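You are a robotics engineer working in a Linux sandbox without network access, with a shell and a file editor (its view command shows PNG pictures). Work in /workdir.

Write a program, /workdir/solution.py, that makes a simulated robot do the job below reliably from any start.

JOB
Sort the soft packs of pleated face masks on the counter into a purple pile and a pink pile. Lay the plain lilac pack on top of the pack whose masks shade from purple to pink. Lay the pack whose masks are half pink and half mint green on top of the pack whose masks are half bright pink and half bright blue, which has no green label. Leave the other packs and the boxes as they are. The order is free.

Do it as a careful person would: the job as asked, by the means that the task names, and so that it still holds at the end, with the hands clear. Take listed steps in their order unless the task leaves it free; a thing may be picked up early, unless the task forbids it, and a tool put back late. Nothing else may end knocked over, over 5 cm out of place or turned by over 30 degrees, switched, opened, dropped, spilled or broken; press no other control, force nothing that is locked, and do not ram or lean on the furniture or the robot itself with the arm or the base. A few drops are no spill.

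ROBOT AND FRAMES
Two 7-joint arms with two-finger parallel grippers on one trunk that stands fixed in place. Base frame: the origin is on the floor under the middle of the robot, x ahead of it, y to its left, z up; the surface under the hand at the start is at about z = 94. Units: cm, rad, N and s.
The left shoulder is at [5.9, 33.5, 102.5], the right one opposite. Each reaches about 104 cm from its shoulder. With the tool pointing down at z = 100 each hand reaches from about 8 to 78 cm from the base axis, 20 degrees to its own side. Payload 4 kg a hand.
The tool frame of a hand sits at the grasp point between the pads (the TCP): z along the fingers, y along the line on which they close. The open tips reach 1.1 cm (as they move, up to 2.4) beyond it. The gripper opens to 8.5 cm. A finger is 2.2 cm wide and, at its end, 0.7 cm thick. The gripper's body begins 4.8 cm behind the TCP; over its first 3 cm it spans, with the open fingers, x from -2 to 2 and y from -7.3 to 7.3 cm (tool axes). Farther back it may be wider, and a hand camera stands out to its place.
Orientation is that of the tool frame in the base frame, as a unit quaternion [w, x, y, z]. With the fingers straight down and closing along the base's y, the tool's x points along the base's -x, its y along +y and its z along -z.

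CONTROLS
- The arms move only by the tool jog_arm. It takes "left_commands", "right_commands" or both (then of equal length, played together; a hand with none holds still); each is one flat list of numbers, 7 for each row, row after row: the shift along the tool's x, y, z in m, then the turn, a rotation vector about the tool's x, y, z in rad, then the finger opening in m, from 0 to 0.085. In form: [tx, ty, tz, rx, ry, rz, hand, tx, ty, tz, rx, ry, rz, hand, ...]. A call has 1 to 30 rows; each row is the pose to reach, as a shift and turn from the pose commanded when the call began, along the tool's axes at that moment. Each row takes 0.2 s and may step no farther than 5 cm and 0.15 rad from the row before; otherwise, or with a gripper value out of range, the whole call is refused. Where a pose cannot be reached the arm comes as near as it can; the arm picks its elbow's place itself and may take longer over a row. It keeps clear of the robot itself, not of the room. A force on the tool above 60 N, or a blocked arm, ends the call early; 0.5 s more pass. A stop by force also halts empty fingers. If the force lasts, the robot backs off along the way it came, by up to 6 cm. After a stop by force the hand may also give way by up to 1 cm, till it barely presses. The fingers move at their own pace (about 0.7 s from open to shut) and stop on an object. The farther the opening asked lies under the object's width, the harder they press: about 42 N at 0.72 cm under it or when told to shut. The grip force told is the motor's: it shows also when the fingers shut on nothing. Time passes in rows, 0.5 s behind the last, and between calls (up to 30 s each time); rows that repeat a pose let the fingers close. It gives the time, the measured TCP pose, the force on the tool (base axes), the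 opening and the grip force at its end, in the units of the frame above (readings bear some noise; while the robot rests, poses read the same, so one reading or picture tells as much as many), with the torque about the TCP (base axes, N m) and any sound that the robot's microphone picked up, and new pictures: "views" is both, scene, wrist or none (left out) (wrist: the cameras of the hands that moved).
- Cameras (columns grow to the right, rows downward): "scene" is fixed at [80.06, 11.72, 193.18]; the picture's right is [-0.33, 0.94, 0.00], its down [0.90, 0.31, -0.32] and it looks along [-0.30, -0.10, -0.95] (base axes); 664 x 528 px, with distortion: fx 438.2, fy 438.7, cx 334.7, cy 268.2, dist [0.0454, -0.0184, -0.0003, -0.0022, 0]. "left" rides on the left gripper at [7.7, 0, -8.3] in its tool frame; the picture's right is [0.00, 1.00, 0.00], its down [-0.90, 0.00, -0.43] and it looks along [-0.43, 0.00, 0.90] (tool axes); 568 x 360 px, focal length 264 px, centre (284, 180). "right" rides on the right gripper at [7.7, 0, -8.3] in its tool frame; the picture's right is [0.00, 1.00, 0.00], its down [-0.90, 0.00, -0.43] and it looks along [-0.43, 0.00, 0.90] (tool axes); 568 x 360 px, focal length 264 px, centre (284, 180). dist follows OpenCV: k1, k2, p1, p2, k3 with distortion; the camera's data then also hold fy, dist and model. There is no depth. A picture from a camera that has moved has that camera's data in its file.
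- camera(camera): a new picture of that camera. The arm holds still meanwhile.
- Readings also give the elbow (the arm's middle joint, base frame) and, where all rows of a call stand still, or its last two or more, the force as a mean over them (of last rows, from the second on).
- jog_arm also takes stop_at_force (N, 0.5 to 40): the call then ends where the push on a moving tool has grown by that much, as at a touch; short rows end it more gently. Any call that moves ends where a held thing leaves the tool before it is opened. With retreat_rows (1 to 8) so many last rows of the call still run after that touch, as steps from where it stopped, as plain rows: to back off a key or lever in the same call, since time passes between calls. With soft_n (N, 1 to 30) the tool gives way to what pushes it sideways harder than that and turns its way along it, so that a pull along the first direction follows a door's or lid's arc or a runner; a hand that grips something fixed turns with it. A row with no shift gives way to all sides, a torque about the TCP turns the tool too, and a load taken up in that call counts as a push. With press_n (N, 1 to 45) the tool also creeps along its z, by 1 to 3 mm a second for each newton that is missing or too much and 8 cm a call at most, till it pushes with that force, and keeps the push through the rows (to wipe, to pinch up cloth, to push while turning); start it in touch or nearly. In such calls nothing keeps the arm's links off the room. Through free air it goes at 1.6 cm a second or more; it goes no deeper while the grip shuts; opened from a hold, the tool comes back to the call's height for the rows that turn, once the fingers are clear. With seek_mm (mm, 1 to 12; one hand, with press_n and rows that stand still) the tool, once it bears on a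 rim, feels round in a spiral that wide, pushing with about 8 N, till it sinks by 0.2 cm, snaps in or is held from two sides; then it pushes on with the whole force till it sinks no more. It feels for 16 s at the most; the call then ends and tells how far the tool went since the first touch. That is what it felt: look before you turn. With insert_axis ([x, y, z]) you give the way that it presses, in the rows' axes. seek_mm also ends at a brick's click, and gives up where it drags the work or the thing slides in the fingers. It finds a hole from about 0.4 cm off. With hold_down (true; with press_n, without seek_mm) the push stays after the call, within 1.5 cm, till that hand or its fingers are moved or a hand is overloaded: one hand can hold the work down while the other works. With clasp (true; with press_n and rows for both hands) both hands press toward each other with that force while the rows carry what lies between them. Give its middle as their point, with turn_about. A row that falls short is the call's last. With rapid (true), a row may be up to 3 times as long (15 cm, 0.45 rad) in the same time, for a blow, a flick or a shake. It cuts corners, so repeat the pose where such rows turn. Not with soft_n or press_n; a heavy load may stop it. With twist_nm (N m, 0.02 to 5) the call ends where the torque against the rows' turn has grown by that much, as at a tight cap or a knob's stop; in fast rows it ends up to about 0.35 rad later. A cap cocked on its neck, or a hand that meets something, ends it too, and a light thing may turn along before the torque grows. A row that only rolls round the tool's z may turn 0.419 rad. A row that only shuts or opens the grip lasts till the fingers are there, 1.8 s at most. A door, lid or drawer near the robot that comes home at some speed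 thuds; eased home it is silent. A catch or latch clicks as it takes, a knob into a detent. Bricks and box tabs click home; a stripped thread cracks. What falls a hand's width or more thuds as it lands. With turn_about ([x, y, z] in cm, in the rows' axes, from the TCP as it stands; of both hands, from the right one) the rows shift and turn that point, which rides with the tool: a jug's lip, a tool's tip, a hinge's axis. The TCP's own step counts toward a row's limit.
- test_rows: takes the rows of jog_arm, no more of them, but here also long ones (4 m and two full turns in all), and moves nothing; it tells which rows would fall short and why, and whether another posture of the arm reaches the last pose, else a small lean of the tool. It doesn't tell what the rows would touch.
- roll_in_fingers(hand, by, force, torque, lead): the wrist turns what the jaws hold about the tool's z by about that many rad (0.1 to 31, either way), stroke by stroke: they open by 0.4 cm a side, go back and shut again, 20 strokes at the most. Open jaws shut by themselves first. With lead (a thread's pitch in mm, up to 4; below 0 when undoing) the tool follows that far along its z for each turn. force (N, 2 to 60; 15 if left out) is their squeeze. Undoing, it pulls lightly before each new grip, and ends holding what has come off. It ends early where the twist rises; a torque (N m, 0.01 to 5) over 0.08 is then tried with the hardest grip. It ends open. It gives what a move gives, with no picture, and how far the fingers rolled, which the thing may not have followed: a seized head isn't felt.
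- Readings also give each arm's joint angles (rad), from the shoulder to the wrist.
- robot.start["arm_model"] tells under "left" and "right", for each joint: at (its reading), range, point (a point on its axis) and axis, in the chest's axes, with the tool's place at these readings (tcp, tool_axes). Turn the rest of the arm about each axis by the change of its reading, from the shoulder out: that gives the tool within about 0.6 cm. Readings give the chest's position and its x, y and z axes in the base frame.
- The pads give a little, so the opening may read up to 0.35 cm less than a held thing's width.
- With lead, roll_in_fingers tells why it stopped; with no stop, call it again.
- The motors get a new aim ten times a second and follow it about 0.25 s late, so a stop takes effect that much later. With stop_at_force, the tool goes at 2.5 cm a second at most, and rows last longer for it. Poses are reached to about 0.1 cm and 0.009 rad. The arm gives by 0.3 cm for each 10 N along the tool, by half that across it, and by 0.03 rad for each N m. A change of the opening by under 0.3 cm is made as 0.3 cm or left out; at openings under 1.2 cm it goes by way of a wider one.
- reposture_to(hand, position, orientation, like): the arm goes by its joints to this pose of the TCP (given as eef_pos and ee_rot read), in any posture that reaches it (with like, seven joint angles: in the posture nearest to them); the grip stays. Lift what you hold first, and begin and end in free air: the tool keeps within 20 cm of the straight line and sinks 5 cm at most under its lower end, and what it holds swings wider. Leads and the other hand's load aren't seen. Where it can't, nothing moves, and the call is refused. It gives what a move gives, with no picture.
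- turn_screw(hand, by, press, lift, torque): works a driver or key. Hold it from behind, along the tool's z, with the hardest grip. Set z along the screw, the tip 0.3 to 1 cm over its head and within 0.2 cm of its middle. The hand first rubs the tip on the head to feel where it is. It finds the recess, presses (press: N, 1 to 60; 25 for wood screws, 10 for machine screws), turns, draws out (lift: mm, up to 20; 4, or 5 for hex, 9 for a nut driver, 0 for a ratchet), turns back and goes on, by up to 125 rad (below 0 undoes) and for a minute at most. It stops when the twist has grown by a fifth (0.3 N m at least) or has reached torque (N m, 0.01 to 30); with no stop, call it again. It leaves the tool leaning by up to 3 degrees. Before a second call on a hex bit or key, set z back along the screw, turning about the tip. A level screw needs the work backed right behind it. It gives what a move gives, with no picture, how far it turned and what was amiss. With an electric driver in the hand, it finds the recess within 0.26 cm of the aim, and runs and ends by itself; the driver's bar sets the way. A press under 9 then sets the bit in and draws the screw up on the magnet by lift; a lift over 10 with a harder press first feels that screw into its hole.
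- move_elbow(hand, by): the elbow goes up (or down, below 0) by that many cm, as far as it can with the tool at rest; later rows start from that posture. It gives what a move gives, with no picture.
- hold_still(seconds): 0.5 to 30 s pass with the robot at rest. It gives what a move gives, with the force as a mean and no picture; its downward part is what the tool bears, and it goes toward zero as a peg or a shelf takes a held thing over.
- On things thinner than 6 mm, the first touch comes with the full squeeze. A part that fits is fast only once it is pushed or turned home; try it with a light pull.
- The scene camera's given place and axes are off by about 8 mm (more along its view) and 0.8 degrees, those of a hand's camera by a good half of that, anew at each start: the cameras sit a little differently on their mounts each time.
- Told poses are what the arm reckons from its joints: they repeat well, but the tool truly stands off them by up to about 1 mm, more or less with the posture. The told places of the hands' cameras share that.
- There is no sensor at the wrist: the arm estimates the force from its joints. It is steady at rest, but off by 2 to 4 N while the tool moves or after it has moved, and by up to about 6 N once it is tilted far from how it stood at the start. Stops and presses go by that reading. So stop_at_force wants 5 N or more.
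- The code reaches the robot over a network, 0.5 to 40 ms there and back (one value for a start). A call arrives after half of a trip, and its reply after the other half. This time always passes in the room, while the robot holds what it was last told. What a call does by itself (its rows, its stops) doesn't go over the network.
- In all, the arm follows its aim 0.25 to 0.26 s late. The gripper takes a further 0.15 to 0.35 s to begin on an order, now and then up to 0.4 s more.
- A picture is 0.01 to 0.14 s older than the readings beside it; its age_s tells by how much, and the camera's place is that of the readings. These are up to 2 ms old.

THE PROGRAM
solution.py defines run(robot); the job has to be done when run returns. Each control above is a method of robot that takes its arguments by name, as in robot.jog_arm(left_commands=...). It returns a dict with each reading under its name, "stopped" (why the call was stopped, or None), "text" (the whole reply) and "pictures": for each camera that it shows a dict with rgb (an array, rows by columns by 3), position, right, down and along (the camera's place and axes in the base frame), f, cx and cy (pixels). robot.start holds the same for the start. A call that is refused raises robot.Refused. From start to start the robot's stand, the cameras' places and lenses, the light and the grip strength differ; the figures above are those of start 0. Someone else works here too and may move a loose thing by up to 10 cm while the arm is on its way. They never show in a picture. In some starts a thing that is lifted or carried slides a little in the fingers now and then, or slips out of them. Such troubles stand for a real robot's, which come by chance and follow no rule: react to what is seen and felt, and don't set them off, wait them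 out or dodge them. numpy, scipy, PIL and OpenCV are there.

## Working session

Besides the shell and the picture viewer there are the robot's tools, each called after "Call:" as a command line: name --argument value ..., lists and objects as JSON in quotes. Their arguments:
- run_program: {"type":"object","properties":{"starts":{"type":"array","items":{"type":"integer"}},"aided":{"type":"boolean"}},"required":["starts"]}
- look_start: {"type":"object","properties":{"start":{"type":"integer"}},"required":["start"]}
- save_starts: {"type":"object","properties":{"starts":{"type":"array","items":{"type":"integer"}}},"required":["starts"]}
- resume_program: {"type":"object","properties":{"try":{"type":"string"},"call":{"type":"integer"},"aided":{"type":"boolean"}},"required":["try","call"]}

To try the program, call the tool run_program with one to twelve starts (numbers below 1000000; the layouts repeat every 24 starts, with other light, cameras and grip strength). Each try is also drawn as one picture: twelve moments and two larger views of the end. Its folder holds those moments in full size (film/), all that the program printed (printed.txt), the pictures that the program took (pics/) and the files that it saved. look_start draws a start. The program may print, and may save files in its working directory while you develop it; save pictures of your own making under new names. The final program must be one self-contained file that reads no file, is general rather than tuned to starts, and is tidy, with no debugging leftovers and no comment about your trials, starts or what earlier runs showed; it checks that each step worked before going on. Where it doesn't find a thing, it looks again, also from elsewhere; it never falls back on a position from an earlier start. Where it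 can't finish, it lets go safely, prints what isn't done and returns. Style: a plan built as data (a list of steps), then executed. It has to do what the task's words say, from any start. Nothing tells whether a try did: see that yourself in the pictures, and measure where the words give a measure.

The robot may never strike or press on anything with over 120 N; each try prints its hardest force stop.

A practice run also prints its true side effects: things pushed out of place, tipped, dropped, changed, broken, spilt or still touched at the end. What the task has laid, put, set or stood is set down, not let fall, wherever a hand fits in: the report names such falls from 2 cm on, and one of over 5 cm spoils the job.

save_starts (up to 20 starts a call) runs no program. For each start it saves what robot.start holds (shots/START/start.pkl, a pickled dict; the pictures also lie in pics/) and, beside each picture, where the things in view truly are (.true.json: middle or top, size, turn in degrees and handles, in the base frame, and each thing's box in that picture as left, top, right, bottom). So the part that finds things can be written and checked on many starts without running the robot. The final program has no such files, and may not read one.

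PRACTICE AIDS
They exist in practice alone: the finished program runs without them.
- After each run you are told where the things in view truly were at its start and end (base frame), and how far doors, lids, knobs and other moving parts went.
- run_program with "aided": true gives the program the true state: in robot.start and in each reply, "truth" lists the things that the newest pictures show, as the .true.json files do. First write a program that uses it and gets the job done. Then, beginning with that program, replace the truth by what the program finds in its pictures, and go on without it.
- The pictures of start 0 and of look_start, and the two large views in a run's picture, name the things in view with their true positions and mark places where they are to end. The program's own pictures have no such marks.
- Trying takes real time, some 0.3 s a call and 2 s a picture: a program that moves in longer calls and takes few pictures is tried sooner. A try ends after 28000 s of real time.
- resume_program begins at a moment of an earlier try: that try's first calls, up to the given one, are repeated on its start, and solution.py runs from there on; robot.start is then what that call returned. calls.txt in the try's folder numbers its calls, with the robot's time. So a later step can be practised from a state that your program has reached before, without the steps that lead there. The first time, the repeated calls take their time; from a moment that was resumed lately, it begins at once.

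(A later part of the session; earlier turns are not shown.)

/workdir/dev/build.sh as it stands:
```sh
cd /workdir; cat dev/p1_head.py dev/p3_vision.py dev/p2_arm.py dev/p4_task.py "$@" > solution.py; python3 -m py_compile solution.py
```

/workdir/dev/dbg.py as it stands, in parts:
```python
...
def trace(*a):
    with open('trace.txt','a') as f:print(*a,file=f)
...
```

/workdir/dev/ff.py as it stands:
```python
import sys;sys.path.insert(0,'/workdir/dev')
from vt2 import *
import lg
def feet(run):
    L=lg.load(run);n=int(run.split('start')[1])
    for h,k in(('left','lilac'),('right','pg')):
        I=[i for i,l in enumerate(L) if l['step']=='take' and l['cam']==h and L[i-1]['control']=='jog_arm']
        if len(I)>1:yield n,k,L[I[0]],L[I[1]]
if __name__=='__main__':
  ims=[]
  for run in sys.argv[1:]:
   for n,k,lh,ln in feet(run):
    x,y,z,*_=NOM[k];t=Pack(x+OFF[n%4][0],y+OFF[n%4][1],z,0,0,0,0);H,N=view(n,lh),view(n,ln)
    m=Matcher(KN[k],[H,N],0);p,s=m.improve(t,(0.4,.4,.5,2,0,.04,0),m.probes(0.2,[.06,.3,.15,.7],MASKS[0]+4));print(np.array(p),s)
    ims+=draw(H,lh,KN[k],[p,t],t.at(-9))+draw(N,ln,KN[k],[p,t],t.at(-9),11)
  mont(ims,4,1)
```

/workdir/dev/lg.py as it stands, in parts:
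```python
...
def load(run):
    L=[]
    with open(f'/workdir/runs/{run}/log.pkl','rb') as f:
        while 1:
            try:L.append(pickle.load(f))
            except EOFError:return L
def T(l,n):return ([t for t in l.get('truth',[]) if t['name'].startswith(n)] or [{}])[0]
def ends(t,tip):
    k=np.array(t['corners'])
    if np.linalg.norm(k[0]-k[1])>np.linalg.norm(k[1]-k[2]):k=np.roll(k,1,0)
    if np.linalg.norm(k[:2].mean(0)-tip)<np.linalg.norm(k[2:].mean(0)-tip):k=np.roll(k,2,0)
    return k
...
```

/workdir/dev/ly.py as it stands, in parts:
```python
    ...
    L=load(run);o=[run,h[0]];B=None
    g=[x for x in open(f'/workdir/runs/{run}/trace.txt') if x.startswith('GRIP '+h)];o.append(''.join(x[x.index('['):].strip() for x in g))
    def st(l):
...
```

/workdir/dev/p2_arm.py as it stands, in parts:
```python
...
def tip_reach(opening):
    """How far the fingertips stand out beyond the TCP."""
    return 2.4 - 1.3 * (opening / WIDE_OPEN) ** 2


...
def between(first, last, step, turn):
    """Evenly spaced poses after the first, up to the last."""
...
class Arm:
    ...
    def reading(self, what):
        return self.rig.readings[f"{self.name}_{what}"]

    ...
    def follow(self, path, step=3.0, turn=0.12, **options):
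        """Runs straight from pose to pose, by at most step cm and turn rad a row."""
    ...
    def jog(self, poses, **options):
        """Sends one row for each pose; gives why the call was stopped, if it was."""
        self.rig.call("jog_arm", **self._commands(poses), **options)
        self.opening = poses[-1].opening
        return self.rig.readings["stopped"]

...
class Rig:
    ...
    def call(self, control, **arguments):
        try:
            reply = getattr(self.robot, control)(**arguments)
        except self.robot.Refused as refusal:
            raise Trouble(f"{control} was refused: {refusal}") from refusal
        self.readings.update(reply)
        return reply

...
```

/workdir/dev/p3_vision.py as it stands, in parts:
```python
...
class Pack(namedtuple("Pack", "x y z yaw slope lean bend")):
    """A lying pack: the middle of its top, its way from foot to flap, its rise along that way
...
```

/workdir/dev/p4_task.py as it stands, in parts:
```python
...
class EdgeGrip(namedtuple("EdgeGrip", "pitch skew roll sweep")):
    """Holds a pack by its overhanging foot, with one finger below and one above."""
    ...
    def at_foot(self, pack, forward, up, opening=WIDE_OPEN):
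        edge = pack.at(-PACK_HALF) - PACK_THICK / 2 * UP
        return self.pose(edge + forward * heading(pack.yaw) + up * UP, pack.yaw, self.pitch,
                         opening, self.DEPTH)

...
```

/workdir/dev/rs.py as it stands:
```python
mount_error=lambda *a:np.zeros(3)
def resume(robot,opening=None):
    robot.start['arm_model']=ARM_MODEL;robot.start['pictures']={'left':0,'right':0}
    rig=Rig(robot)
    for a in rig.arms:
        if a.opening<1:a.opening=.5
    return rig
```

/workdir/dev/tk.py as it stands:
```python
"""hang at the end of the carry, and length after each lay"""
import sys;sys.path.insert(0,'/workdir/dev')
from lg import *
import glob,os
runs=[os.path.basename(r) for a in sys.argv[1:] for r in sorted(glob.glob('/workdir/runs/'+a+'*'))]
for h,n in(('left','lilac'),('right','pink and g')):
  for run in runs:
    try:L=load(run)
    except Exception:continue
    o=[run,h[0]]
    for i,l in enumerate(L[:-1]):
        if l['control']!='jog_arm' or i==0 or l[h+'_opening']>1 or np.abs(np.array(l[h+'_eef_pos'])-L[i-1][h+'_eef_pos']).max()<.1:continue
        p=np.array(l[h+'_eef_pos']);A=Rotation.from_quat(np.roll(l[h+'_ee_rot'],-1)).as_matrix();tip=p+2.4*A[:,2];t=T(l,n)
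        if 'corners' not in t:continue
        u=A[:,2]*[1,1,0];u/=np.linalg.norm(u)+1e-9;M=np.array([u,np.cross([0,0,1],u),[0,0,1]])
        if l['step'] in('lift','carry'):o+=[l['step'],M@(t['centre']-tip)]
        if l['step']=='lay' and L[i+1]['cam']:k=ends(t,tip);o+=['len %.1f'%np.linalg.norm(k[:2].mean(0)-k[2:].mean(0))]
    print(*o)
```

Call:
run_program --starts '[61,58,62,55,57,59,72,73]' --aided true

```text
start 61: the program ran to its end; ended at 138 s after 74 calls; force stops 0; side effects: none; picture: runs/056_start61/film.png
truly, at the start (base frame, cm): lilac mask pack middle [35.0, 17.0, 101.3], turned -90.0 degrees; purple and pink mask pack middle [66.6, -9.8, 96.2], turned 23.0 degrees; pink and green mask pack middle [35.1, -11.0, 100.5], turned -90.0 degrees; pink and blue mask pack middle [73.2, 16.3, 96.0], turned 101.0 degrees; berry chew bar middle [38.0, -11.0, 95.2], turned 1.0 degrees; berry chew bar middle [35.5, -11.0, 95.2], turned 0.0 degrees; pink sweets box middle [33.5, -11.0, 96.7], turned 0.0 degrees; berry chew bar middle [33.0, -11.0, 95.2], turned -1.0 degrees; soap box middle [40.5, 17.0, 99.1], turned -90.0 degrees; soap box middle [40.5, 17.0, 95.7], turned -90.0 degrees; kitchen scale tare button middle [40.9, 37.5, 95.9], slid to -0.0 (shut 0.0, open 0.2); green-label mask pack middle [67.0, -2.1, 95.5], turned 6.0 degrees; kitchen scale middle [49.5, 43.0, 94.9], turned -90.0 degrees; kids mask pack middle [78.2, -11.2, 96.4], turned 128.0 degrees; kids mask pack middle [73.7, -42.8, 94.6], turned 76.0 degrees; green-label mask pack middle [69.4, 27.8, 95.2], turned 95.0 degrees
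truly, at the end (base frame, cm): lilac mask pack middle [66.2, -9.1, 96.8]; purple and pink mask pack middle [66.1, -9.8, 95.6], turned 24.0 degrees; pink and green mask pack middle [73.1, 15.9, 97.0]; pink and blue mask pack middle [72.6, 16.1, 95.9], turned 97.0 degrees; kitchen scale tare button middle [40.9, 37.5, 95.9], slid to -0.0 (shut 0.0, open 0.2); kitchen scale middle [49.5, 43.0, 94.9], turned -90.0 degrees; soap box middle [40.5, 17.0, 99.1], turned -90.0 degrees; soap box middle [33.5, 17.0, 99.1], turned -90.0 degrees; soap box middle [40.5, 17.0, 95.7], turned -90.0 degrees
truly, parts that move: kitchen scale tare button slides from 0 (shut) to 2 (open) mm: -0 at the start, -0 to -0 on the way, -0 at the end
Done: the lilac pack on the purple and pink pack.
Done: the pink and green pack on the pink and blue pack.

start 58: the program ran to its end; ended at 119 s after 65 calls; force stops 0; side effects: none; picture: runs/056_start58/film.png
truly, at the start (base frame, cm): lilac mask pack middle [45.0, 17.0, 101.3], turned -90.0 degrees; purple and pink mask pack middle [76.6, -9.8, 96.2], turned 23.0 degrees; pink and green mask pack middle [45.1, -11.0, 100.5], turned -90.0 degrees; pink and blue mask pack middle [83.2, 16.3, 96.0], turned 101.0 degrees; pink sweets box middle [43.5, -11.0, 96.7], turned 0.0 degrees; soap box middle [43.5, 17.0, 99.1], turned -90.0 degrees; berry chew bar middle [45.5, -11.0, 95.2], turned 0.0 degrees; berry chew bar middle [48.0, -11.0, 95.2], turned 1.0 degrees; soap box middle [43.5, 17.0, 95.7], turned -90.0 degrees; soap box middle [50.5, 17.0, 99.1], turned -90.0 degrees; soap box middle [50.5, 17.0, 95.7], turned -90.0 degrees; kitchen scale tare button middle [50.9, 37.5, 95.9], slid to -0.0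 (shut 0.0, open 0.2); kitchen scale middle [59.5, 43.0, 94.9], turned -90.0 degrees
truly, at the end (base frame, cm): lilac mask pack middle [77.5, -10.8, 97.4]; purple and pink mask pack middle [76.4, -9.9, 96.1], turned 24.0 degrees; pink and green mask pack middle [81.8, 16.3, 96.9]; pink and blue mask pack middle [83.0, 16.6, 95.9], turned 100.0 degrees; kitchen scale tare button middle [50.9, 37.5, 95.9], slid to -0.0 (shut 0.0, open 0.2); kitchen scale middle [59.5, 43.0, 94.9], turned -90.0 degrees; soap box middle [43.5, 17.0, 99.1], turned -90.0 degrees; soap box middle [50.5, 17.0, 99.1], turned -90.0 degrees; soap box middle [43.5, 17.0, 95.7], turned -90.0 degrees; soap box middle [50.5, 17.0, 95.7], turned -90.0 degrees; pink sweets box middle [43.5, -11.0, 96.7], turned 0.0 degrees
truly, parts that move: kitchen scale tare button slides from 0 (shut) to 2 (open) mm: -0 at the start, -0 to -0 on the way, -0 at the end
Done: the lilac pack on the purple and pink pack.
Done: the pink and green pack on the pink and blue pack.

start 62: the program ran to its end; ended at 121 s after 66 calls; force stops 0; side effects: none; picture: runs/056_start62/film.png
truly, at the start (base frame, cm): lilac mask pack middle [45.0, 17.0, 101.3], turned -90.0 degrees; purple and pink mask pack middle [76.6, -9.8, 96.2], turned 23.0 degrees; pink and green mask pack middle [45.1, -11.0, 100.5], turned -90.0 degrees; pink and blue mask pack middle [83.2, 16.3, 96.0], turned 101.0 degrees; soap box middle [43.5, 17.0, 99.1], turned -90.0 degrees; soap box middle [43.5, 17.0, 95.7], turned -90.0 degrees; soap box middle [50.5, 17.0, 99.1], turned -90.0 degrees; pink sweets box middle [43.5, -11.0, 96.7], turned 0.0 degrees; soap box middle [50.5, 17.0, 95.7], turned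 -90.0 degrees; berry chew bar middle [45.5, -11.0, 95.2], turned 0.0 degrees; berry chew bar middle [48.0, -11.0, 95.2], turned 1.0 degrees; kitchen scale tare button middle [50.9, 37.5, 95.9], slid to -0.0 (shut 0.0, open 0.2); kitchen scale middle [59.5, 43.0, 94.9], turned -90.0 degrees
truly, at the end (base frame, cm): lilac mask pack middle [77.6, -10.0, 96.8]; purple and pink mask pack middle [76.4, -9.7, 95.9]; pink and green mask pack middle [83.2, 16.5, 97.0]; pink and blue mask pack middle [83.1, 16.5, 96.0], turned 100.0 degrees; kitchen scale tare button middle [50.9, 37.5, 95.9], slid to -0.0 (shut 0.0, open 0.2); kitchen scale middle [59.5, 43.0, 94.9], turned -90.0 degrees; soap box middle [43.5, 17.0, 99.1], turned -90.0 degrees; soap box middle [50.5, 17.0, 99.1], turned -90.0 degrees; soap box middle [43.5, 17.0, 95.7], turned -90.0 degrees; soap box middle [50.5, 17.0, 95.7], turned -90.0 degrees; pink sweets box middle [43.5, -11.0, 96.7], turned 0.0 degrees
truly, parts that move: kitchen scale tare button slides from 0 (shut) to 2 (open) mm: -0 at the start, -0 to -0 on the way, -0 at the end
Done: the lilac pack on the purple and pink pack.
Done: the pink and green pack on the pink and blue pack.

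start 55: the program ran to its end; ended at 112 s after 65 calls; force stops 0; side effects: none; picture: runs/056_start55/film.png
truly, at the start (base frame, cm): lilac mask pack middle [40.0, 17.0, 101.3], turned -90.0 degrees; purple and pink mask pack middle [71.6, -9.8, 96.2], turned 23.0 degrees; pink and green mask pack middle [40.1, -11.0, 100.5], turned -90.0 degrees; pink and blue mask pack middle [78.2, 16.3, 96.0], turned 101.0 degrees; soap box middle [38.5, 17.0, 99.1], turned -90.0 degrees; soap box middle [45.5, 17.0, 99.1], turned -90.0 degrees; soap box middle [38.5, 17.0, 95.7], turned -90.0 degrees; soap box middle [45.5, 17.0, 95.7], turned -90.0 degrees; pink sweets box middle [38.5, -11.0, 96.7], turned 0.0 degrees; kitchen scale tare button middle [45.9, 37.5, 95.9], slid to -0.0 (shut 0.0, open 0.2); berry chew bar middle [40.5, -11.0, 95.2], turned 0.0 degrees; berry chew bar middle [43.0, -11.0, 95.2], turned 1.0 degrees; kitchen scale middle [54.5, 43.0, 94.9], turned -90.0 degrees; green-label mask pack middle [74.4, 27.8, 95.2], turned 95.0 degrees; green-label mask pack middle [72.0, -2.1, 95.5], turned 6.0 degrees
truly, at the end (base frame, cm): lilac mask pack middle [73.0, -9.8, 97.6]; purple and pink mask pack middle [71.2, -9.9, 96.1], turned 24.0 degrees; pink and green mask pack middle [79.2, 16.5, 97.1]; pink and blue mask pack middle [78.0, 16.6, 95.9], turned 100.0 degrees; kitchen scale tare button middle [45.9, 37.5, 95.9], slid to -0.0 (shut 0.0, open 0.2); kitchen scale middle [54.5, 43.0, 94.9], turned -90.0 degrees; soap box middle [45.5, 17.0, 99.1], turned -90.0 degrees; soap box middle [38.5, 17.0, 99.1], turned -90.0 degrees; soap box middle [45.5, 17.0, 95.7], turned -90.0 degrees; soap box middle [38.5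, 17.0, 95.7], turned -90.0 degrees; pink sweets box middle [38.5, -11.0, 96.7], turned 0.0 degrees
truly, parts that move: kitchen scale tare button slides from 0 (shut) to 2 (open) mm: -0 at the start, -0 to -0 on the way, -0 at the end
Done: the lilac pack on the purple and pink pack.
Done: the pink and green pack on the pink and blue pack.

start 57: the program ran to its end; ended at 118 s after 67 calls; force stops 0; side effects: none; picture: runs/056_start57/film.png
truly, at the start (base frame, cm): lilac mask pack middle [35.0, 17.0, 101.3], turned -90.0 degrees; purple and pink mask pack middle [66.6, -9.8, 96.2], turned 23.0 degrees; pink and green mask pack middle [35.1, -11.0, 100.5], turned -90.0 degrees; pink and blue mask pack middle [73.2, 16.3, 96.0], turned 101.0 degrees; soap box middle [40.5, 17.0, 99.1], turned -90.0 degrees; soap box middle [33.5, 17.0, 99.1], turned -90.0 degrees; soap box middle [40.5, 17.0, 95.7], turned -90.0 degrees; soap box middle [33.5, 17.0, 95.7], turned -90.0 degrees; pink sweets box middle [33.5, -11.0, 96.7], turned 0.0 degrees; kitchen scale tare button middle [40.9, 37.5, 95.9], slid to -0.0 (shut 0.0, open 0.2); kitchen scale middle [49.5, 43.0, 94.9], turned -90.0 degrees; green-label mask pack middle [69.4, 27.8, 95.2], turned 95.0 degrees; green-label mask pack middle [67.0, -2.1, 95.5], turned 6.0 degrees; kids mask pack middle [78.2, -11.2, 96.4], turned 128.0 degrees; kids mask pack middle [73.7, -42.8, 94.6], turned 76.0 degrees; white mask pack middle [82.1, 18.7, 95.8], turned -170.0 degrees
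truly, at the end (base frame, cm): lilac mask pack middle [66.4, -10.3, 96.1]; purple and pink mask pack middle [66.4, -9.5, 95.3]; pink and green mask pack middle [73.8, 17.4, 96.3]; pink and blue mask pack middle [72.1, 16.0, 95.2]; kitchen scale tare button middle [40.9, 37.5, 95.9], slid to -0.0 (shut 0.0, open 0.2); kitchen scale middle [49.5, 43.0, 94.9], turned -90.0 degrees; soap box middle [40.5, 17.0, 99.1], turned -90.0 degrees; soap box middle [33.5, 17.0, 99.1], turned -90.0 degrees; soap box middle [40.5, 17.0, 95.7], turned -90.0 degrees; soap box middle [33.5, 17.0, 95.7], turned -90.0 degrees
truly, parts that move: kitchen scale tare button slides from 0 (shut) to 2 (open) mm: -0 at the start, -0 to -0 on the way, -0 at the end
Done: the lilac pack on the purple and pink pack.
Done: the pink and green pack on the pink and blue pack.

start 59: the program ran to its end; ended at 119 s after 66 calls; force stops 0; side effects: none; picture: runs/056_start59/film.png
truly, at the start (base frame, cm): lilac mask pack middle [40.0, 17.0, 101.3], turned -90.0 degrees; purple and pink mask pack middle [71.6, -9.8, 96.2], turned 23.0 degrees; pink and green mask pack middle [40.1, -11.0, 100.5], turned -90.0 degrees; pink and blue mask pack middle [78.2, 16.3, 96.0], turned 101.0 degrees; soap box middle [38.5, 17.0, 99.1], turned -90.0 degrees; soap box middle [45.5, 17.0, 99.1], turned -90.0 degrees; pink sweets box middle [38.5, -11.0, 96.7], turned 0.0 degrees; berry chew bar middle [43.0, -11.0, 95.2], turned 1.0 degrees; berry chew bar middle [40.5, -11.0, 95.2], turned 0.0 degrees; berry chew bar middle [38.0, -11.0, 95.2], turned -1.0 degrees; soap box middle [38.5, 17.0, 95.7], turned -90.0 degrees; soap box middle [45.5, 17.0, 95.7], turned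 -90.0 degrees; kitchen scale tare button middle [45.9, 37.5, 95.9], slid to -0.0 (shut 0.0, open 0.2); kitchen scale middle [54.5, 43.0, 94.9], turned -90.0 degrees; green-label mask pack middle [72.0, -2.1, 95.5], turned 6.0 degrees; green-label mask pack middle [74.4, 27.8, 95.2], turned 95.0 degrees
truly, at the end (base frame, cm): lilac mask pack middle [71.2, -10.5, 96.6]; purple and pink mask pack middle [71.4, -9.8, 95.9]; pink and green mask pack middle [78.9, 16.6, 97.0]; pink and blue mask pack middle [78.1, 16.5, 95.9], turned 100.0 degrees; kitchen scale tare button middle [45.9, 37.5, 95.9], slid to -0.0 (shut 0.0, open 0.2); kitchen scale middle [54.5, 43.0, 94.9], turned -90.0 degrees; soap box middle [45.5, 17.0, 99.1], turned -90.0 degrees; soap box middle [38.5, 17.0, 99.1], turned -90.0 degrees; soap box middle [45.5, 17.0, 95.7], turned -90.0 degrees; soap box middle [38.5, 17.0, 95.7], turned -90.0 degrees; pink sweets box middle [38.5, -11.0, 96.7], turned 0.0 degrees
truly, parts that move: kitchen scale tare button slides from 0 (shut) to 2 (open) mm: -0 at the start, -0 to -0 on the way, -0 at the end
Done: the lilac pack on the purple and pink pack.
Done: the pink and green pack on the pink and blue pack.

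start 72: the program ran to its end; ended at 128 s after 65 calls; force stops 0; side effects: none; picture: runs/056_start72/film.png
truly, at the start (base frame, cm): lilac mask pack middle [40.0, 22.0, 101.3], turned -90.0 degrees; purple and pink mask pack middle [71.6, -4.8, 96.2], turned 23.0 degrees; pink and green mask pack middle [40.1, -6.0, 100.5], turned -90.0 degrees; pink and blue mask pack middle [78.2, 21.3, 96.0], turned 101.0 degrees; pink sweets box middle [38.5, -6.0, 96.7], turned 0.0 degrees; berry chew bar middle [43.0, -6.0, 95.2], turned 1.0 degrees; berry chew bar middle [40.5, -6.0, 95.2], turned 0.0 degrees; soap box middle [38.5, 22.0, 99.1], turned -90.0 degrees; soap box middle [45.5, 22.0, 99.1], turned -90.0 degrees; soap box middle [38.5, 22.0, 95.7], turned -90.0 degrees; soap box middle [45.5, 22.0, 95.7], turned -90.0 degrees; kitchen scale tare button middle [45.9, 42.5, 95.9], slid to -0.0 (shut 0.0, open 0.2); green-label mask pack middle [72.0, 2.9, 95.5], turned 6.0 degrees; kitchen scale middle [54.5, 48.0, 94.9], turned -90.0 degrees; kids mask pack middle [83.2, -6.2, 96.4], turned 128.0 degrees
truly, at the end (base frame, cm): lilac mask pack middle [71.5, -4.8, 97.3]; purple and pink mask pack middle [71.3, -4.9, 96.1], turned 24.0 degrees; pink and green mask pack middle [78.7, 21.5, 97.1]; pink and blue mask pack middle [78.0, 21.6, 95.9], turned 100.0 degrees; kitchen scale tare button middle [45.9, 42.5, 95.9], slid to -0.0 (shut 0.0, open 0.2); kitchen scale middle [54.5, 48.0, 94.9], turned -90.0 degrees; soap box middle [45.5, 22.0, 99.1], turned -90.0 degrees; soap box middle [38.5, 22.0, 99.1], turned -90.0 degrees; soap box middle [45.5, 22.0, 95.7], turned -90.0 degrees; soap box middle [38.5, 22.0, 95.7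], turned -90.0 degrees
truly, parts that move: kitchen scale tare button slides from 0 (shut) to 2 (open) mm: -0 at the start, -0 to -0 on the way, -0 at the end
Done: the lilac pack on the purple and pink pack.
Done: the pink and green pack on the pink and blue pack.

start 73: the program ran to its end; ended at 126 s after 66 calls; force stops 0; side effects: none; picture: runs/056_start73/film.png
truly, at the start (base frame, cm): lilac mask pack middle [35.0, 17.0, 101.3], turned -90.0 degrees; purple and pink mask pack middle [66.6, -9.8, 96.2], turned 23.0 degrees; pink and green mask pack middle [35.1, -11.0, 100.5], turned -90.0 degrees; pink and blue mask pack middle [73.2, 16.3, 96.0], turned 101.0 degrees; berry chew bar middle [38.0, -11.0, 95.2], turned 1.0 degrees; berry chew bar middle [35.5, -11.0, 95.2], turned 0.0 degrees; pink sweets box middle [33.5, -11.0, 96.7], turned 0.0 degrees; soap box middle [40.5, 17.0, 99.1], turned -90.0 degrees; soap box middle [33.5, 17.0, 95.7], turned -90.0 degrees; soap box middle [40.5, 17.0, 95.7], turned -90.0 degrees; kitchen scale tare button middle [40.9, 37.5, 95.9], slid to -0.0 (shut 0.0, open 0.2); green-label mask pack middle [67.0, -2.0, 95.5], turned 6.0 degrees; kitchen scale middle [49.5, 43.0, 94.9], turned -90.0 degrees; kids mask pack middle [78.2, -11.2, 96.4], turned 128.0 degrees; kids mask pack middle [73.7, -42.8, 94.6], turned 76.0 degrees
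truly, at the end (base frame, cm): lilac mask pack middle [66.8, -9.7, 97.4]; purple and pink mask pack middle [66.3, -9.9, 96.1], turned 24.0 degrees; pink and green mask pack middle [73.9, 15.6, 97.1]; pink and blue mask pack middle [73.0, 16.6, 95.9], turned 101.0 degrees; kitchen scale tare button middle [40.9, 37.5, 95.9], slid to -0.0 (shut 0.0, open 0.2); kitchen scale middle [49.5, 43.0, 94.9], turned -90.0 degrees; soap box middle [40.5, 17.0, 99.1], turned -90.0 degrees; soap box middle [33.5, 17.0, 99.1], turned -90.0 degrees; soap box middle [40.5, 17.0, 95.7], turned -90.0 degrees
truly, parts that move: kitchen scale tare button slides from 0 (shut) to 2 (open) mm: -0 at the start, -0 to -0 on the way, -0 at the end
Done: the lilac pack on the purple and pink pack.
Done: the pink and green pack on the pink and blue pack.
```

```bash
cd /workdir; python3 dev/tk.py 056; python3 dev/ly.py 056
```

```text
056_start55 l lift [ 3.  -0.4 -8.8] carry [ 3.2 -0.8 -8.5] len 24.4
056_start57 l lift [ 2.7 -0.3 -9.1] carry [ 2.8 -0.3 -9. ] len 24.8
056_start58 l lift [  2.3  -0.3 -10.8] carry [  2.7  -0.3 -10.7] len 24.9
056_start59 l lift [ 3.1 -0.5 -8.8] carry [ 2.9 -0.8 -8.8] len 24.9
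056_start61 l lift [  2.4   0.2 -10.2] carry [  2.1   0.7 -10.4] len 25.0 len 24.9
056_start62 l lift [ 3.  -0.3 -8.9] carry [ 3.3  0.1 -8.8] len 24.8
056_start72 l lift [ 3.2 -0.2 -8.5] carry [ 2.5 -0.1 -8.7] len 24.9
056_start73 l lift [ 2.7  0.  -8.7] carry [ 3.  -0.1 -8.6] len 24.8
056_start55 r lift [ 3.7  0.8 -9.3] carry [ 4.1  0.5 -9.1] len 24.6
056_start57 r lift [ 4.1 -0.3 -9.2] carry [  2.    0.2 -10. ] len 24.6
056_start58 r lift [ 3.8 -0.4 -8.6] carry [ 3.5 -0.4 -8.8] len 24.3
056_start59 r lift [ 4.2  0.1 -8.4] carry [ 4.2 -0.2 -8.3] len 24.5
056_start61 r lift [ 3.8 -0.4 -8.5] carry [ 2.5 -0.3 -8.9] len 24.5
056_start62 r lift [ 4.8  0.2 -7.1] carry [ 4.9 -0.1 -7. ] len 24.4
056_start72 r lift [ 4.1  0.1 -8. ] carry [ 4.3 -0.2 -7.9] len 24.6
056_start73 r lift [ 3.8 -0.6 -8.7] carry [ 2.4 -0.5 -8.9] len 24.3
056_start55 l [ 50.   0. 180.  22.] | d 3.2 p -1 | lay d 3.2 p 4 e 0.2 1.8 3 | END 0.5 1.7 2
056_start57 l [ 50.   0. 180.  22.] | d 3.1 p 1 | lay d 2.9 p 4 e -0.1 0.4 -1 | END 0.7 -0.3 0
056_start58 l [ 42.   0. 180.  22.] | d 1.8 p -1 | lay d 1.4 p 2 e 1.1 0.7 -3 | END 1.4 0.7 -3
056_start59 l [ 42.   0. 180.  22.] | d 3.0 p -2 | lay d 2.8 p -3 e 0.3 -0.4 -8 | END 0.5 -0.5 -8
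056_start61 l [ 50.   0. 180.  22.] | d 2.3 p 6 | lay d 1.6 p 9 e 1.5 2.2 4 | lay d 1.6 p 7 e -0.6 0.9 -2 | END -0.4 0.6 -4
056_start62 l [ 42.   0. 180.  22.] | d 3.0 p 1 | lay d 2.8 p 6 e 0.4 1.1 1 | END 0.7 1.0 1
056_start72 l [50.  0.  0. 22.] | d 3.3 p 2 | lay d 3.1 p -0 e -0.3 0.2 -4 | END -0.0 0.2 -5
056_start73 l [ 50.   0. 180.  22.] | d 3.5 p -1 | lay d 3.2 p 2 e -0.2 0.5 0 | END 0.1 0.5 -1
056_start55 r [35.   0.   0.  14.5] | d 2.6 p -7 | lay d 2.3 p -1 e 1.0 -0.2 3 | END 1.3 -0.3 4
056_start57 r [35.  0.  0. 22.] | d 2.3 p -6 | lay d 2.3 p -5 e 1.4 0.9 3 | END 1.9 1.0 3
056_start58 r [35.   0.   0.  14.5] | d 3.2 p 1 | lay d 2.7 p -1 e -0.4 -0.2 3 | END -1.1 -0.1 4
056_start59 r [35.   0.   0.  14.5] | d 3.0 p -4 | lay d 2.8 p -4 e 0.6 -0.1 4 | END 1.0 -0.1 5
056_start61 r [35.  0.  0. 22.] | d 3.2 p -0 | lay d 2.9 p 1 e 0.2 -0.4 -1 | END 0.5 -0.3 -2
056_start62 r [35.   0.   0.  14.5] | d 3.6 p -2 | lay d 3.3 p -1 e -0.2 0.0 2 | END 0.2 0.1 2
056_start72 r [50.   0.   0.  14.5] | d 3.3 p -0 | lay d 3.1 p 2 e 0.1 -0.3 -1 | END 0.8 -0.3 -1
056_start73 r [42.  0.  0. 22.] | d 3.1 p 3 | lay d 2.9 p 3 e 0.1 -1.0 -2 | END 0.7 -1.2 -0
```

```bash
cd /workdir; cat > dev/gf.py <<'E'
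"""grip force against depth and pivot"""
import sys;sys.path.insert(0,'/workdir/dev')
from lg import *
import glob,os
runs=[os.path.basename(r) for a in sys.argv[1:] for r in sorted(glob.glob('/workdir/runs/'+a+'*'))]
for h,n in(('left','lilac'),('right','pink and g')):
  R=[]
  for run in runs:
    L=load(run);o=[];F=None
    for i,l in enumerate(L[:-1]):
        if l['control']!='jog_arm' or i==0 or l[h+'_opening']>1 or np.abs(np.array(l[h+'_eef_pos'])-L[i-1][h+'_eef_pos']).max()<.1:continue
        p=np.array(l[h+'_eef_pos']);A=Rotation.from_quat(np.roll(l[h+'_ee_rot'],-1)).as_matrix();tip=p+2.4*A[:,2];t=T(l,n)
        if 'corners' not in t or l['step']=='carry' or (l['step']=='lay' and not L[i+1]['cam']):continue
        k=ends(t,tip);f=k[2:].mean(0);e=k[2]-k[3]
        if l['step']=='lift':F=l[h+'_grasp_force']
        o.append('| F %.1f op %.2f d %.1f p %.0f'%(l[h+'_grasp_force'],l[h+'_opening'],(tip-f)@A[:,2],np.degrees(np.arctan((e@A[:,2])/(e@A[:,0]))))+(' s %.1f'%((tip-f)@A[:,0]) if not o else ''))
    if F is not None:R.append((F,run[:3]+run[9:],h[0],*o[:3]))
  for r in sorted(R):print(*r[1:])
E
python3 dev/gf.py 051 052 054 056; grep -n "PINCH *=" dev/*.py | cut -c1-150
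```

```text
05158 l | F 0.2 op 0.40 d 2.1 p -1 s 0.1 | F 0.2 op 0.40 d 2.0 p 1 | F 0.2 op 0.36 d 1.5 p 3
05458 l | F 0.6 op 0.36 d 1.9 p 0 s 0.0 | F 0.2 op 0.40 d 2.0 p -4 | F 0.0 op 0.36 d 1.1 p 2
05661 l | F 0.3 op 0.36 d 2.4 p 2 s -0.3 | F 0.2 op 0.36 d 2.3 p 6 | F 0.3 op 0.31 d 1.6 p 9
05658 l | F 24.4 op 0.16 d 2.0 p 1 s 0.1 | F 0.5 op 0.40 d 1.8 p -1 | F 0.3 op 0.36 d 1.4 p 2
05270 l | F 0.8 op 0.40 d 2.7 p 0 s 0.0 | F 0.6 op 0.44 d 2.9 p 2 | F 0.1 op 0.40 d 2.6 p 3
05261 l | F 0.1 op 0.31 d 1.7 p -1 s -0.4 | F 1.0 op 0.36 d 1.9 p -4 | F 0.0 op 0.31 d 1.5 p -1
05673 l | F 1.8 op 0.44 d 3.2 p -0 s 0.0 | F 1.0 op 0.40 d 3.5 p -1 | F 0.6 op 0.36 d 3.2 p 2
05166 l | F 2.5 op 0.31 d 2.8 p -1 s 0.2 | F 1.1 op 0.24 d 3.0 p -1 | F 1.5 op 0.24 d 2.9 p 1
05470 l | F 0.2 op 0.40 d 2.7 p 0 s -0.0 | F 1.1 op 0.44 d 3.0 p 1 | F 0.2 op 0.40 d 2.7 p 0
05659 l | F 0.2 op 0.28 d 2.9 p 1 s -0.0 | F 1.1 op 0.32 d 3.0 p -2 | F 0.4 op 0.28 d 2.8 p -3
05672 l | F 0.5 op 0.36 d 3.2 p 0 s -0.0 | F 1.1 op 0.39 d 3.3 p 2 | F 0.8 op 0.36 d 3.1 p -0
05455 l | F 0.2 op 0.40 d 2.7 p 0 s -0.1 | F 1.2 op 0.44 d 2.9 p 7 | F 0.3 op 0.40 d 2.7 p -0
05265 l | F 2.1 op 0.26 d 3.1 p 0 s 0.0 | F 1.3 op 0.26 d 3.2 p -2 | F 1.2 op 0.26 d 3.0 p -3
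05459 l | F 0.4 op 0.28 d 2.9 p 0 s 0.1 | F 1.6 op 0.32 d 2.9 p -6 | F 0.4 op 0.32 d 2.8 p -8
05457 l | F 3.1 op 0.30 d 2.7 p 1 s -0.1 | F 1.8 op 0.23 d 3.0 p -3 | F 1.5 op 0.23 d 2.8 p 2
05462 l | F 2.2 op 0.23 d 2.3 p -1 s -0.2 | F 1.9 op 0.29 d 2.6 p -2 | F 1.9 op 0.23 d 2.5 p -2
05662 l | F 1.9 op 0.23 d 2.8 p 0 s 0.0 | F 2.0 op 0.23 d 3.0 p 1 | F 1.5 op 0.23 d 2.8 p 6
05657 l | F 2.1 op 0.30 d 2.7 p 0 s -0.2 | F 2.2 op 0.23 d 3.1 p 1 | F 1.3 op 0.23 d 2.9 p 4
05461 l | F 2.2 op 0.29 d 2.6 p -0 s -0.0 | F 2.6 op 0.29 d 2.6 p -5 | F 1.7 op 0.24 d 2.5 p -7
05161 l | F 4.9 op 0.48 d 2.4 p 24 s 9.1 | F 3.3 op 0.41 d 1.8 p 43 | F 3.7 op 0.41 d 3.7 p -24
05162 l | F 4.9 op 0.20 d 2.7 p -0 s -0.0 | F 5.1 op 0.20 d 2.8 p -2 | F 5.3 op 0.20 d 2.4 p -15
05655 l | F 6.8 op 0.16 d 2.8 p 1 s -0.0 | F 6.5 op 0.16 d 3.2 p -1 | F 7.0 op 0.20 d 3.2 p 4
05165 l | F 8.1 op 0.16 d 2.7 p -1 s 0.1 | F 7.3 op 0.16 d 2.9 p 7 | F 7.4 op 0.16 d 2.8 p 7
05466 l | F 9.0 op 0.17 d 2.9 p 0 s 0.1 | F 8.7 op 0.17 d 2.7 p -6 | F 9.1 op 0.17 d 2.7 p 3
05154 l | F 9.3 op 0.17 d 2.9 p -1 s -0.1 | F 8.8 op 0.17 d 2.9 p 3 | F 8.6 op 0.17 d 2.9 p 7
05164 l | F 9.8 op 0.15 d 3.2 p -0 s 0.1 | F 9.9 op 0.15 d 3.5 p -1 | F 9.2 op 0.15 d 3.4 p 0
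05264 l | F 10.1 op 0.20 d 3.2 p -0 s 0.0 | F 10.0 op 0.20 d 3.6 p -0 | F 10.2 op 0.15 d 3.2 p -3
05269 l | F 10.6 op 0.22 d 3.2 p 1 s 0.0 | F 10.9 op 0.14 d 3.6 p -0 | F 10.3 op 0.14 d 3.6 p -0
05163 l | F 11.7 op 0.16 d 3.3 p -1 s -0.0 | F 11.0 op 0.16 d 3.7 p 1 | F 11.3 op 0.20 d 3.6 p -3
05268 l | F 11.4 op 0.15 d 3.2 p 0 s 0.1 | F 11.3 op 0.21 d 3.7 p 0 | F 11.1 op 0.15 d 3.2 p 0
05661 r | F 0.9 op 0.36 d 3.0 p 1 s 0.3 | F 0.4 op 0.41 d 3.2 p -0 | F 0.0 op 0.36 d 2.9 p 1
05470 r | F 0.9 op 0.40 d 3.0 p -1 s 0.3 | F 0.9 op 0.44 d 3.2 p 4 | F 0.3 op 0.40 d 2.8 p -3
05161 r | F 0.4 op 0.36 d 2.8 p 1 s 0.6 | F 1.1 op 0.41 d 2.8 p -1 | F 0.8 op 0.36 d 2.7 p 2
05270 r | F 1.5 op 0.52 d 3.1 p -0 s 0.4 | F 1.1 op 0.48 d 3.3 p 5 | F 1.0 op 0.44 d 3.0 p 6
05261 r | F 0.5 op 0.36 d 2.9 p 0 s 0.3 | F 1.4 op 0.41 d 3.0 p 0 | F 0.3 op 0.36 d 2.8 p -2
05672 r | F 2.1 op 0.36 d 3.0 p 1 s -0.0 | F 1.4 op 0.33 d 3.3 p -0 | F 1.3 op 0.24 d 3.1 p 2
05459 r | F 0.2 op 0.32 d 2.9 p 1 s 0.4 | F 1.6 op 0.36 d 3.1 p -1 | F 0.4 op 0.32 d 2.9 p 0
05655 r | F 0.4 op 0.40 d 2.6 p -0 s 0.1 | F 1.6 op 0.48 d 2.6 p -7 | F 0.5 op 0.40 d 2.3 p -1
05658 r | F 2.7 op 0.40 d 3.0 p 0 s 0.5 | F 1.6 op 0.36 d 3.2 p 1 | F 1.8 op 0.29 d 2.7 p -1
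05673 r | F 1.4 op 0.52 d 2.8 p -0 s 0.5 | F 1.6 op 0.48 d 3.1 p 3 | F 1.4 op 0.44 d 2.9 p 3
05659 r | F 0.8 op 0.32 d 2.8 p -1 s 0.4 | F 1.7 op 0.36 d 3.0 p -4 | F 0.6 op 0.32 d 2.8 p -4
05466 r | F 1.0 op 0.36 d 3.0 p -2 s 0.8 | F 1.8 op 0.41 d 3.1 p -2 | F 1.1 op 0.31 d 2.9 p -2
05265 r | F 2.7 op 0.38 d 2.7 p -0 s 0.0 | F 1.9 op 0.38 d 2.7 p 1 | F 1.0 op 0.32 d 2.6 p 4
05657 r | F 2.3 op 0.30 d 2.5 p 1 s -0.0 | F 2.4 op 0.30 d 2.3 p -6 | F 2.1 op 0.30 d 2.3 p -5
05165 r | F 7.8 op 0.19 d 2.7 p 3 s 0.0 | F 7.3 op 0.16 d 3.2 p 5 | F 8.7 op 0.19 d 3.4 p 9
05164 r | F 8.5 op 0.15 d 2.9 p 1 s -0.1 | F 8.6 op 0.15 d 2.7 p -3 | F 8.7 op 0.15 d 2.4 p -7
05163 r | F 10.0 op 0.20 d 3.3 p 0 s 0.5 | F 9.3 op 0.16 d 3.5 p -1 | F 10.0 op 0.16 d 3.2 p -2
05662 r | F 9.4 op 0.20 d 2.9 p 1 s 0.1 | F 9.5 op 0.16 d 3.6 p -2 | F 9.6 op 0.16 d 3.3 p -1
05462 r | F 9.7 op 0.20 d 2.6 p 3 s 0.1 | F 10.1 op 0.20 d 2.7 p -5 | F 9.1 op 0.16 d 2.1 p -3
05264 r | F 10.5 op 0.15 d 3.0 p -3 s 0.3 | F 10.5 op 0.15 d 3.1 p 7 | F 10.7 op 0.15 d 2.2 p -3
05158 r | F 11.7 op 0.20 d 3.1 p -1 s 0.4 | F 11.2 op 0.16 d 3.6 p 11 | F 11.2 op 0.20 d 3.5 p 22
05458 r | F 11.2 op 0.16 d 2.8 p -0 s 0.6 | F 11.4 op 0.16 d 3.3 p 15 | F 11.1 op 0.16 d 3.2 p 19
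05268 r | F 12.6 op 0.21 d 3.2 p 1 s 0.4 | F 11.5 op 0.15 d 3.4 p -5 | F 12.2 op 0.15 d 3.4 p -3
05269 r | F 12.1 op 0.14 d 2.6 p 1 s 0.4 | F 11.7 op 0.14 d 2.8 p -4 | F 11.9 op 0.14 d 2.7 p 0
05457 r | F 11.3 op 0.15 d 2.6 p 0 s -0.1 | F 11.8 op 0.15 d 2.7 p -1 | F 12.0 op 0.15 d 2.4 p 4
05455 r | F 21.7 op 0.16 d 2.4 p 1 s -0.1 | F 22.2 op 0.16 d 2.8 p 2 | F 22.0 op 0.12 d 2.2 p 5
05162 r | F 25.5 op 0.16 d 3.0 p 1 s 0.1 | F 24.7 op 0.13 d 3.2 p -3 | F 24.9 op 0.13 d 3.0 p -7
05461 r | F 26.8 op 0.17 d 2.9 p 1 s 0.3 | F 27.2 op 0.12 d 2.8 p -10 | F 27.7 op 0.17 d 3.1 p -20
05166 r | F 32.5 op 0.12 d 3.5 p -1 s 0.7 | F 32.6 op 0.17 d 3.7 p 3 | F 32.7 op 0.17 d 2.8 p 10
05154 r | F 33.9 op 0.17 d 3.1 p 0 s 0.1 | F 34.5 op 0.13 d 2.9 p 12 | F 34.0 op 0.17 d 2.6 p 13
dev/p4_old.py:6:PINCH = 0.5
dev/p4_task.py:21:    PINCH = 0.5                 # the opening that holds it without crushing it
dev/p4_v39.py:21:    PINCH = 0.5                 # the opening that holds it without crushing it
dev/p4_v41.py:21:    PINCH = 0.5                 # the opening that holds it without crushing it
dev/p4_v51.py:21:    PINCH = 0.5                 # the opening that holds it without crushing it
```

```bash
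cd /workdir; cat dev/ff3.py; python3 - <<'E'
import glob,re,sys,os
sys.path.insert(0,'dev')
from lg import *
OFF=[(0,0),(-5,-5),(5,-5),(0,-5)]
R=[]
for r in sorted(glob.glob('runs/05[1246]_*')):
    n=int(r.split('start')[1]);t=open(r+'/trace.txt').read().split('\n');L=load(os.path.basename(r))
    i=[k for k,x in enumerate(t) if ' lift ' in x][0]
    if 'TopGrip' in ''.join(t):continue
    f=[x for x in t[:i] if 'fit' in x][-1];foot=np.array(f.split('foot [')[1][:-1].split(),float)-[27.5+OFF[n%4][0],22+OFF[n%4][1],101.8]
    c=int(t[i].split()[0]);l=L[c-2];h='left';p=np.array(l[h+'_eef_pos']);A=Rotation.from_quat(np.roll(l[h+'_ee_rot'],-1)).as_matrix();tip=p+2.4*A[:,2];tt=T(l,'lilac');k=ends(tt,tip)
    g=[x for x in t[:i] if x.startswith('GRIP')][-1]
    R.append((round((tip-k[2:].mean(0))@A[:,2],1),r[5:],g[19:24],np.array2string(foot,precision=2),f[f.index('] [')+2:f.index('foot')],'moved %.1f %.1f'%(T(L[c-3],'lilac')['centre'][0]-40-OFF[n%4][0],tt['centre'][0]-40-OFF[n%4][0])))
for r in sorted(R):print(*r)
E
```

```text
from ff import *
np.set_printoptions(precision=2)
D={}
for run in sorted(os.listdir('/workdir/runs')):
  if run[:3] not in('035','036','039','034'):continue
  for n,k,lh,ln in feet(run):
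    try:H,N=view(n,lh),view(n,ln)
    except IndexError:continue
    x,y,z,*_=NOM[k];t=Pack(x+OFF[n%4][0],y+OFF[n%4][1],z,0,0,0,0)
    for name,sp in(('free',(0.4,.4,.5,2,0,.04,0)),('yawfix',(0.4,.4,.5,0,0,.04,0)),('bothfix',(0.4,.4,.5,0,0,0,0))):
      m=Matcher(KN[k],[H,N],0);p,s=m.improve(t,sp,m.probes(0.2,[.06,.3,.15,.7],MASKS[0]+4));D.setdefault((k,name),[]).append([*(p.at(-12.5)-t.at(-12.5)),*s])
for k,v in sorted(D.items()):v=np.array(v);print(k,len(v),v.mean(0),v.std(0),v.min(0),v.max(0))
1.7 052_start61 [ 50  [-0.22  0.19 -0.35] [ 0.01 -0.    0.06  9.    0.45  0.68]  moved 0.0 0.7
1.9 054_start58 [ 42  [-0.28 -0.1  -0.21] [-0.04  0.02  0.03  9.    0.66  0.68]  moved 0.0 0.6
2.0 056_start58 [ 42. [-0.34 -0.02 -0.19] [-0.04 -0.01  0.06  9.    0.68  0.64]  moved 0.0 0.5
2.1 051_start58 [ 42  [-0.26 -0.09 -0.22] [-0.03  0.02  0.02  9.    0.66  0.69]  moved 0.0 0.5
2.3 054_start62 [ 42  [-0.31  0.18  0.02] [ 0.01 -0.01 -0.04  9.    0.67  0.62]  moved 0.2 0.2
2.4 056_start61 [ 50. [-0.26  0.25 -0.37] [ 0.01 -0.01  0.07  9.    0.45  0.68]  moved 0.0 -0.1
2.6 054_start61 [ 42  [-0.12  0.14 -0.55] [0.01 0.01 0.09 9.   0.59 0.68]  moved 0.0 0.2
2.7 051_start62 [ 42  [-0.32  0.11  0.01] [ 0.02  0.   -0.05  9.    0.63  0.62]  moved 0.1 -0.2
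2.7 051_start65 [ 42  [-0.37  0.05 -0.09] [-0.02  0.01 -0.02  9.    0.7   0.69]  moved 0.0 -0.1
2.7 052_start70 [ 42  [-0.32 -0.03 -0.2 ] [-0.01  0.   -0.04  9.    0.64  0.68]  moved 0.0 -0.2
2.7 054_start55 [ 42  [-0.14 -0.01  0.05] [-0.01 -0.01 -0.05  9.    0.68  0.65]  moved 0.2 0.0
2.7 054_start57 [ 50  [-0.18  0.19  0.08] [ 0.02  0.03 -0.14  9.    0.54  0.62]  moved 0.3 -0.3
2.7 054_start70 [ 42  [-0.33 -0.03 -0.1 ] [-0.01  0.01 -0.07  9.    0.64  0.68]  moved 0.0 -0.2
2.7 056_start57 [ 50. [-0.17  0.22  0.09] [ 0.03  0.03 -0.16  9.    0.55  0.61]  moved 0.2 -0.3
2.8 051_start66 [ 42  [-0.34 -0.18 -0.07] [-0.02  0.01 -0.04  9.    0.64  0.66]  moved 0.0 -0.2
2.8 056_start55 [ 50. [-0.12 -0.06  0.1 ] [-0.  -0.  -0.1  9.   0.5  0.7]  moved 0.4 -0.3
2.8 056_start62 [ 42. [-0.3   0.11  0.01] [ 0.02  0.01 -0.06  9.    0.67  0.63]  moved 0.0 -0.2
2.9 051_start54 [ 42  [-0.27  0.15 -0.14] [ 0.    0.   -0.03  9.    0.6   0.61]  moved 0.0 -0.3
2.9 054_start59 [ 42  [-0.24 -0.1  -0.05] [-0.    0.01 -0.05  9.    0.66  0.67]  moved 0.0 -0.2
2.9 054_start66 [ 42  [-0.37 -0.17 -0.09] [-0.02  0.   -0.02  9.    0.63  0.64]  moved 0.0 -0.2
2.9 056_start59 [ 42. [-0.23  0.   -0.07] [-0.   -0.01 -0.04  9.    0.65  0.61]  moved 0.0 -0.3
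3.1 052_start65 [ 50  [-0.28  0.04 -0.15] [-0.02  0.01 -0.01  9.    0.62  0.7 ]  moved 0.1 -0.8
3.2 051_start64 [ 50  [-0.11 -0.02 -0.44] [-0.04  0.    0.15  9.    0.62  0.73]  moved 0.0 -0.6
3.2 052_start64 [ 50  [-0.11 -0.05 -0.32] [-0.04  0.    0.13  9.    0.56  0.73]  moved 0.0 -0.7
3.2 052_start68 [ 50  [-0.18  0.01 -0.16] [-0.02  0.01 -0.02  9.    0.56  0.7 ]  moved 0.1 -0.7
3.2 052_start69 [ 50  [-0.15 -0.09 -0.17] [-0.02  0.01  0.    9.    0.51  0.7 ]  moved 0.1 -0.9
3.2 056_start72 [50.  [-0.08  0.11 -0.22] [ 0.02 -0.03 -0.07  9.    0.66  0.6 ]  moved 0.1 -0.6
3.2 056_start73 [ 50. [-0.19 -0.09 -0.25] [-0.02  0.01  0.02  9.    0.51  0.72]  moved 0.1 -0.7
3.3 051_start63 [50   [-0.01 -0.04 -0.32] [-0.01 -0.02  0.03  9.    0.72  0.69]  moved 0.1 -0.6
```

```bash
cd /workdir; grep -E " take |fit 1[0-9] lilac" runs/056_start58/trace.txt | head -8 | cut -c1-170; cat > dev/xe.py <<'E'
def st(rig,tag=''):
    a=rig.arms[0];p=a.pose;op=a.reading('opening');t=T(rig,'lilac');n=p.axes[:,1]*np.sign(p.axes[2,1]);tip=p.point+tip_reach(op)*p.axes[:,2]-op/2*n
    o=[tag,'t',rig.readings['time'],'op',op,'F',a.reading('grasp_force'),'lowtip',tip,t['centre']]
    if 'corners' in t:
        k=np.array(t['corners']);k=k[np.argsort(np.linalg.norm(k-tip,axis=1))];f=k[:2].mean(0);o+=['foot',f,'depth %.1f off %.2f'%((tip-f)@p.axes[:,2],(f-tip)@n)]
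    print(*o)
def run(robot):
    rig=resume(robot);a=rig.arms[0];a.opening=8.5;g=EdgeGrip(42,0,180,22);level=Pack(44.66,16.98,101.1,0,-.04,-.01,0)
    rig.call('camera',camera='left');st(rig)
    shut=g.at_foot(level,0.1,2.5,.5);a.follow([g.at_foot(level,-.2,0)],step=.3);st(rig)
    P=between(a.pose,shut,.3,.1)
    for i in range(0,len(P),2):a.jog(P[i:i+2]);st(rig)
    a.jog([shut]*3);st(rig)
E
sh dev/build.sh dev/dbg.py dev/am.py dev/rs.py dev/xe.py
```

```text
10 take jog_ 28.3 left [ 37.2  20.5 110.7] op 8.51 F [-0.7, 0.0, 1.6] 
   fit 12 lilac [ 44.4  16.7 102.6  -0.6] [-0.04  0.05  0.06  9.    0.67  0.54] foot [ 31.88  16.85 102.81]
13 take jog_ 30.3 left [ 32.   16.8 103.8] op 8.51 F [-0.9, -0.3, 0.8] 
   fit 14 lilac [ 44.7  16.8 101.4  -0.6] [-0.04 -0.01  0.06  9.    0.68  0.64] foot [ 32.16  16.98 101.61]
15 take jog_ 31.8 left [ 36.9  17.  102.6] op 8.51 F [-2.1, -0.5, 1.2] 
16 take jog_ 36.3 left [ 33.5  16.9 103.7] op 0.16 F [-1.3, -0.1, -0.1] 
   fit 18 lilac [83.8 16.8 99.9  5.4] [ 0.17 -0.08  0.03  9.    0.38] foot [71.39 15.67 97.67]
40 take jog_ 79.7 right [ 37.5 -14.5 109.7] op 8.51 F [-0.8, -0.8, 2.2] 
```

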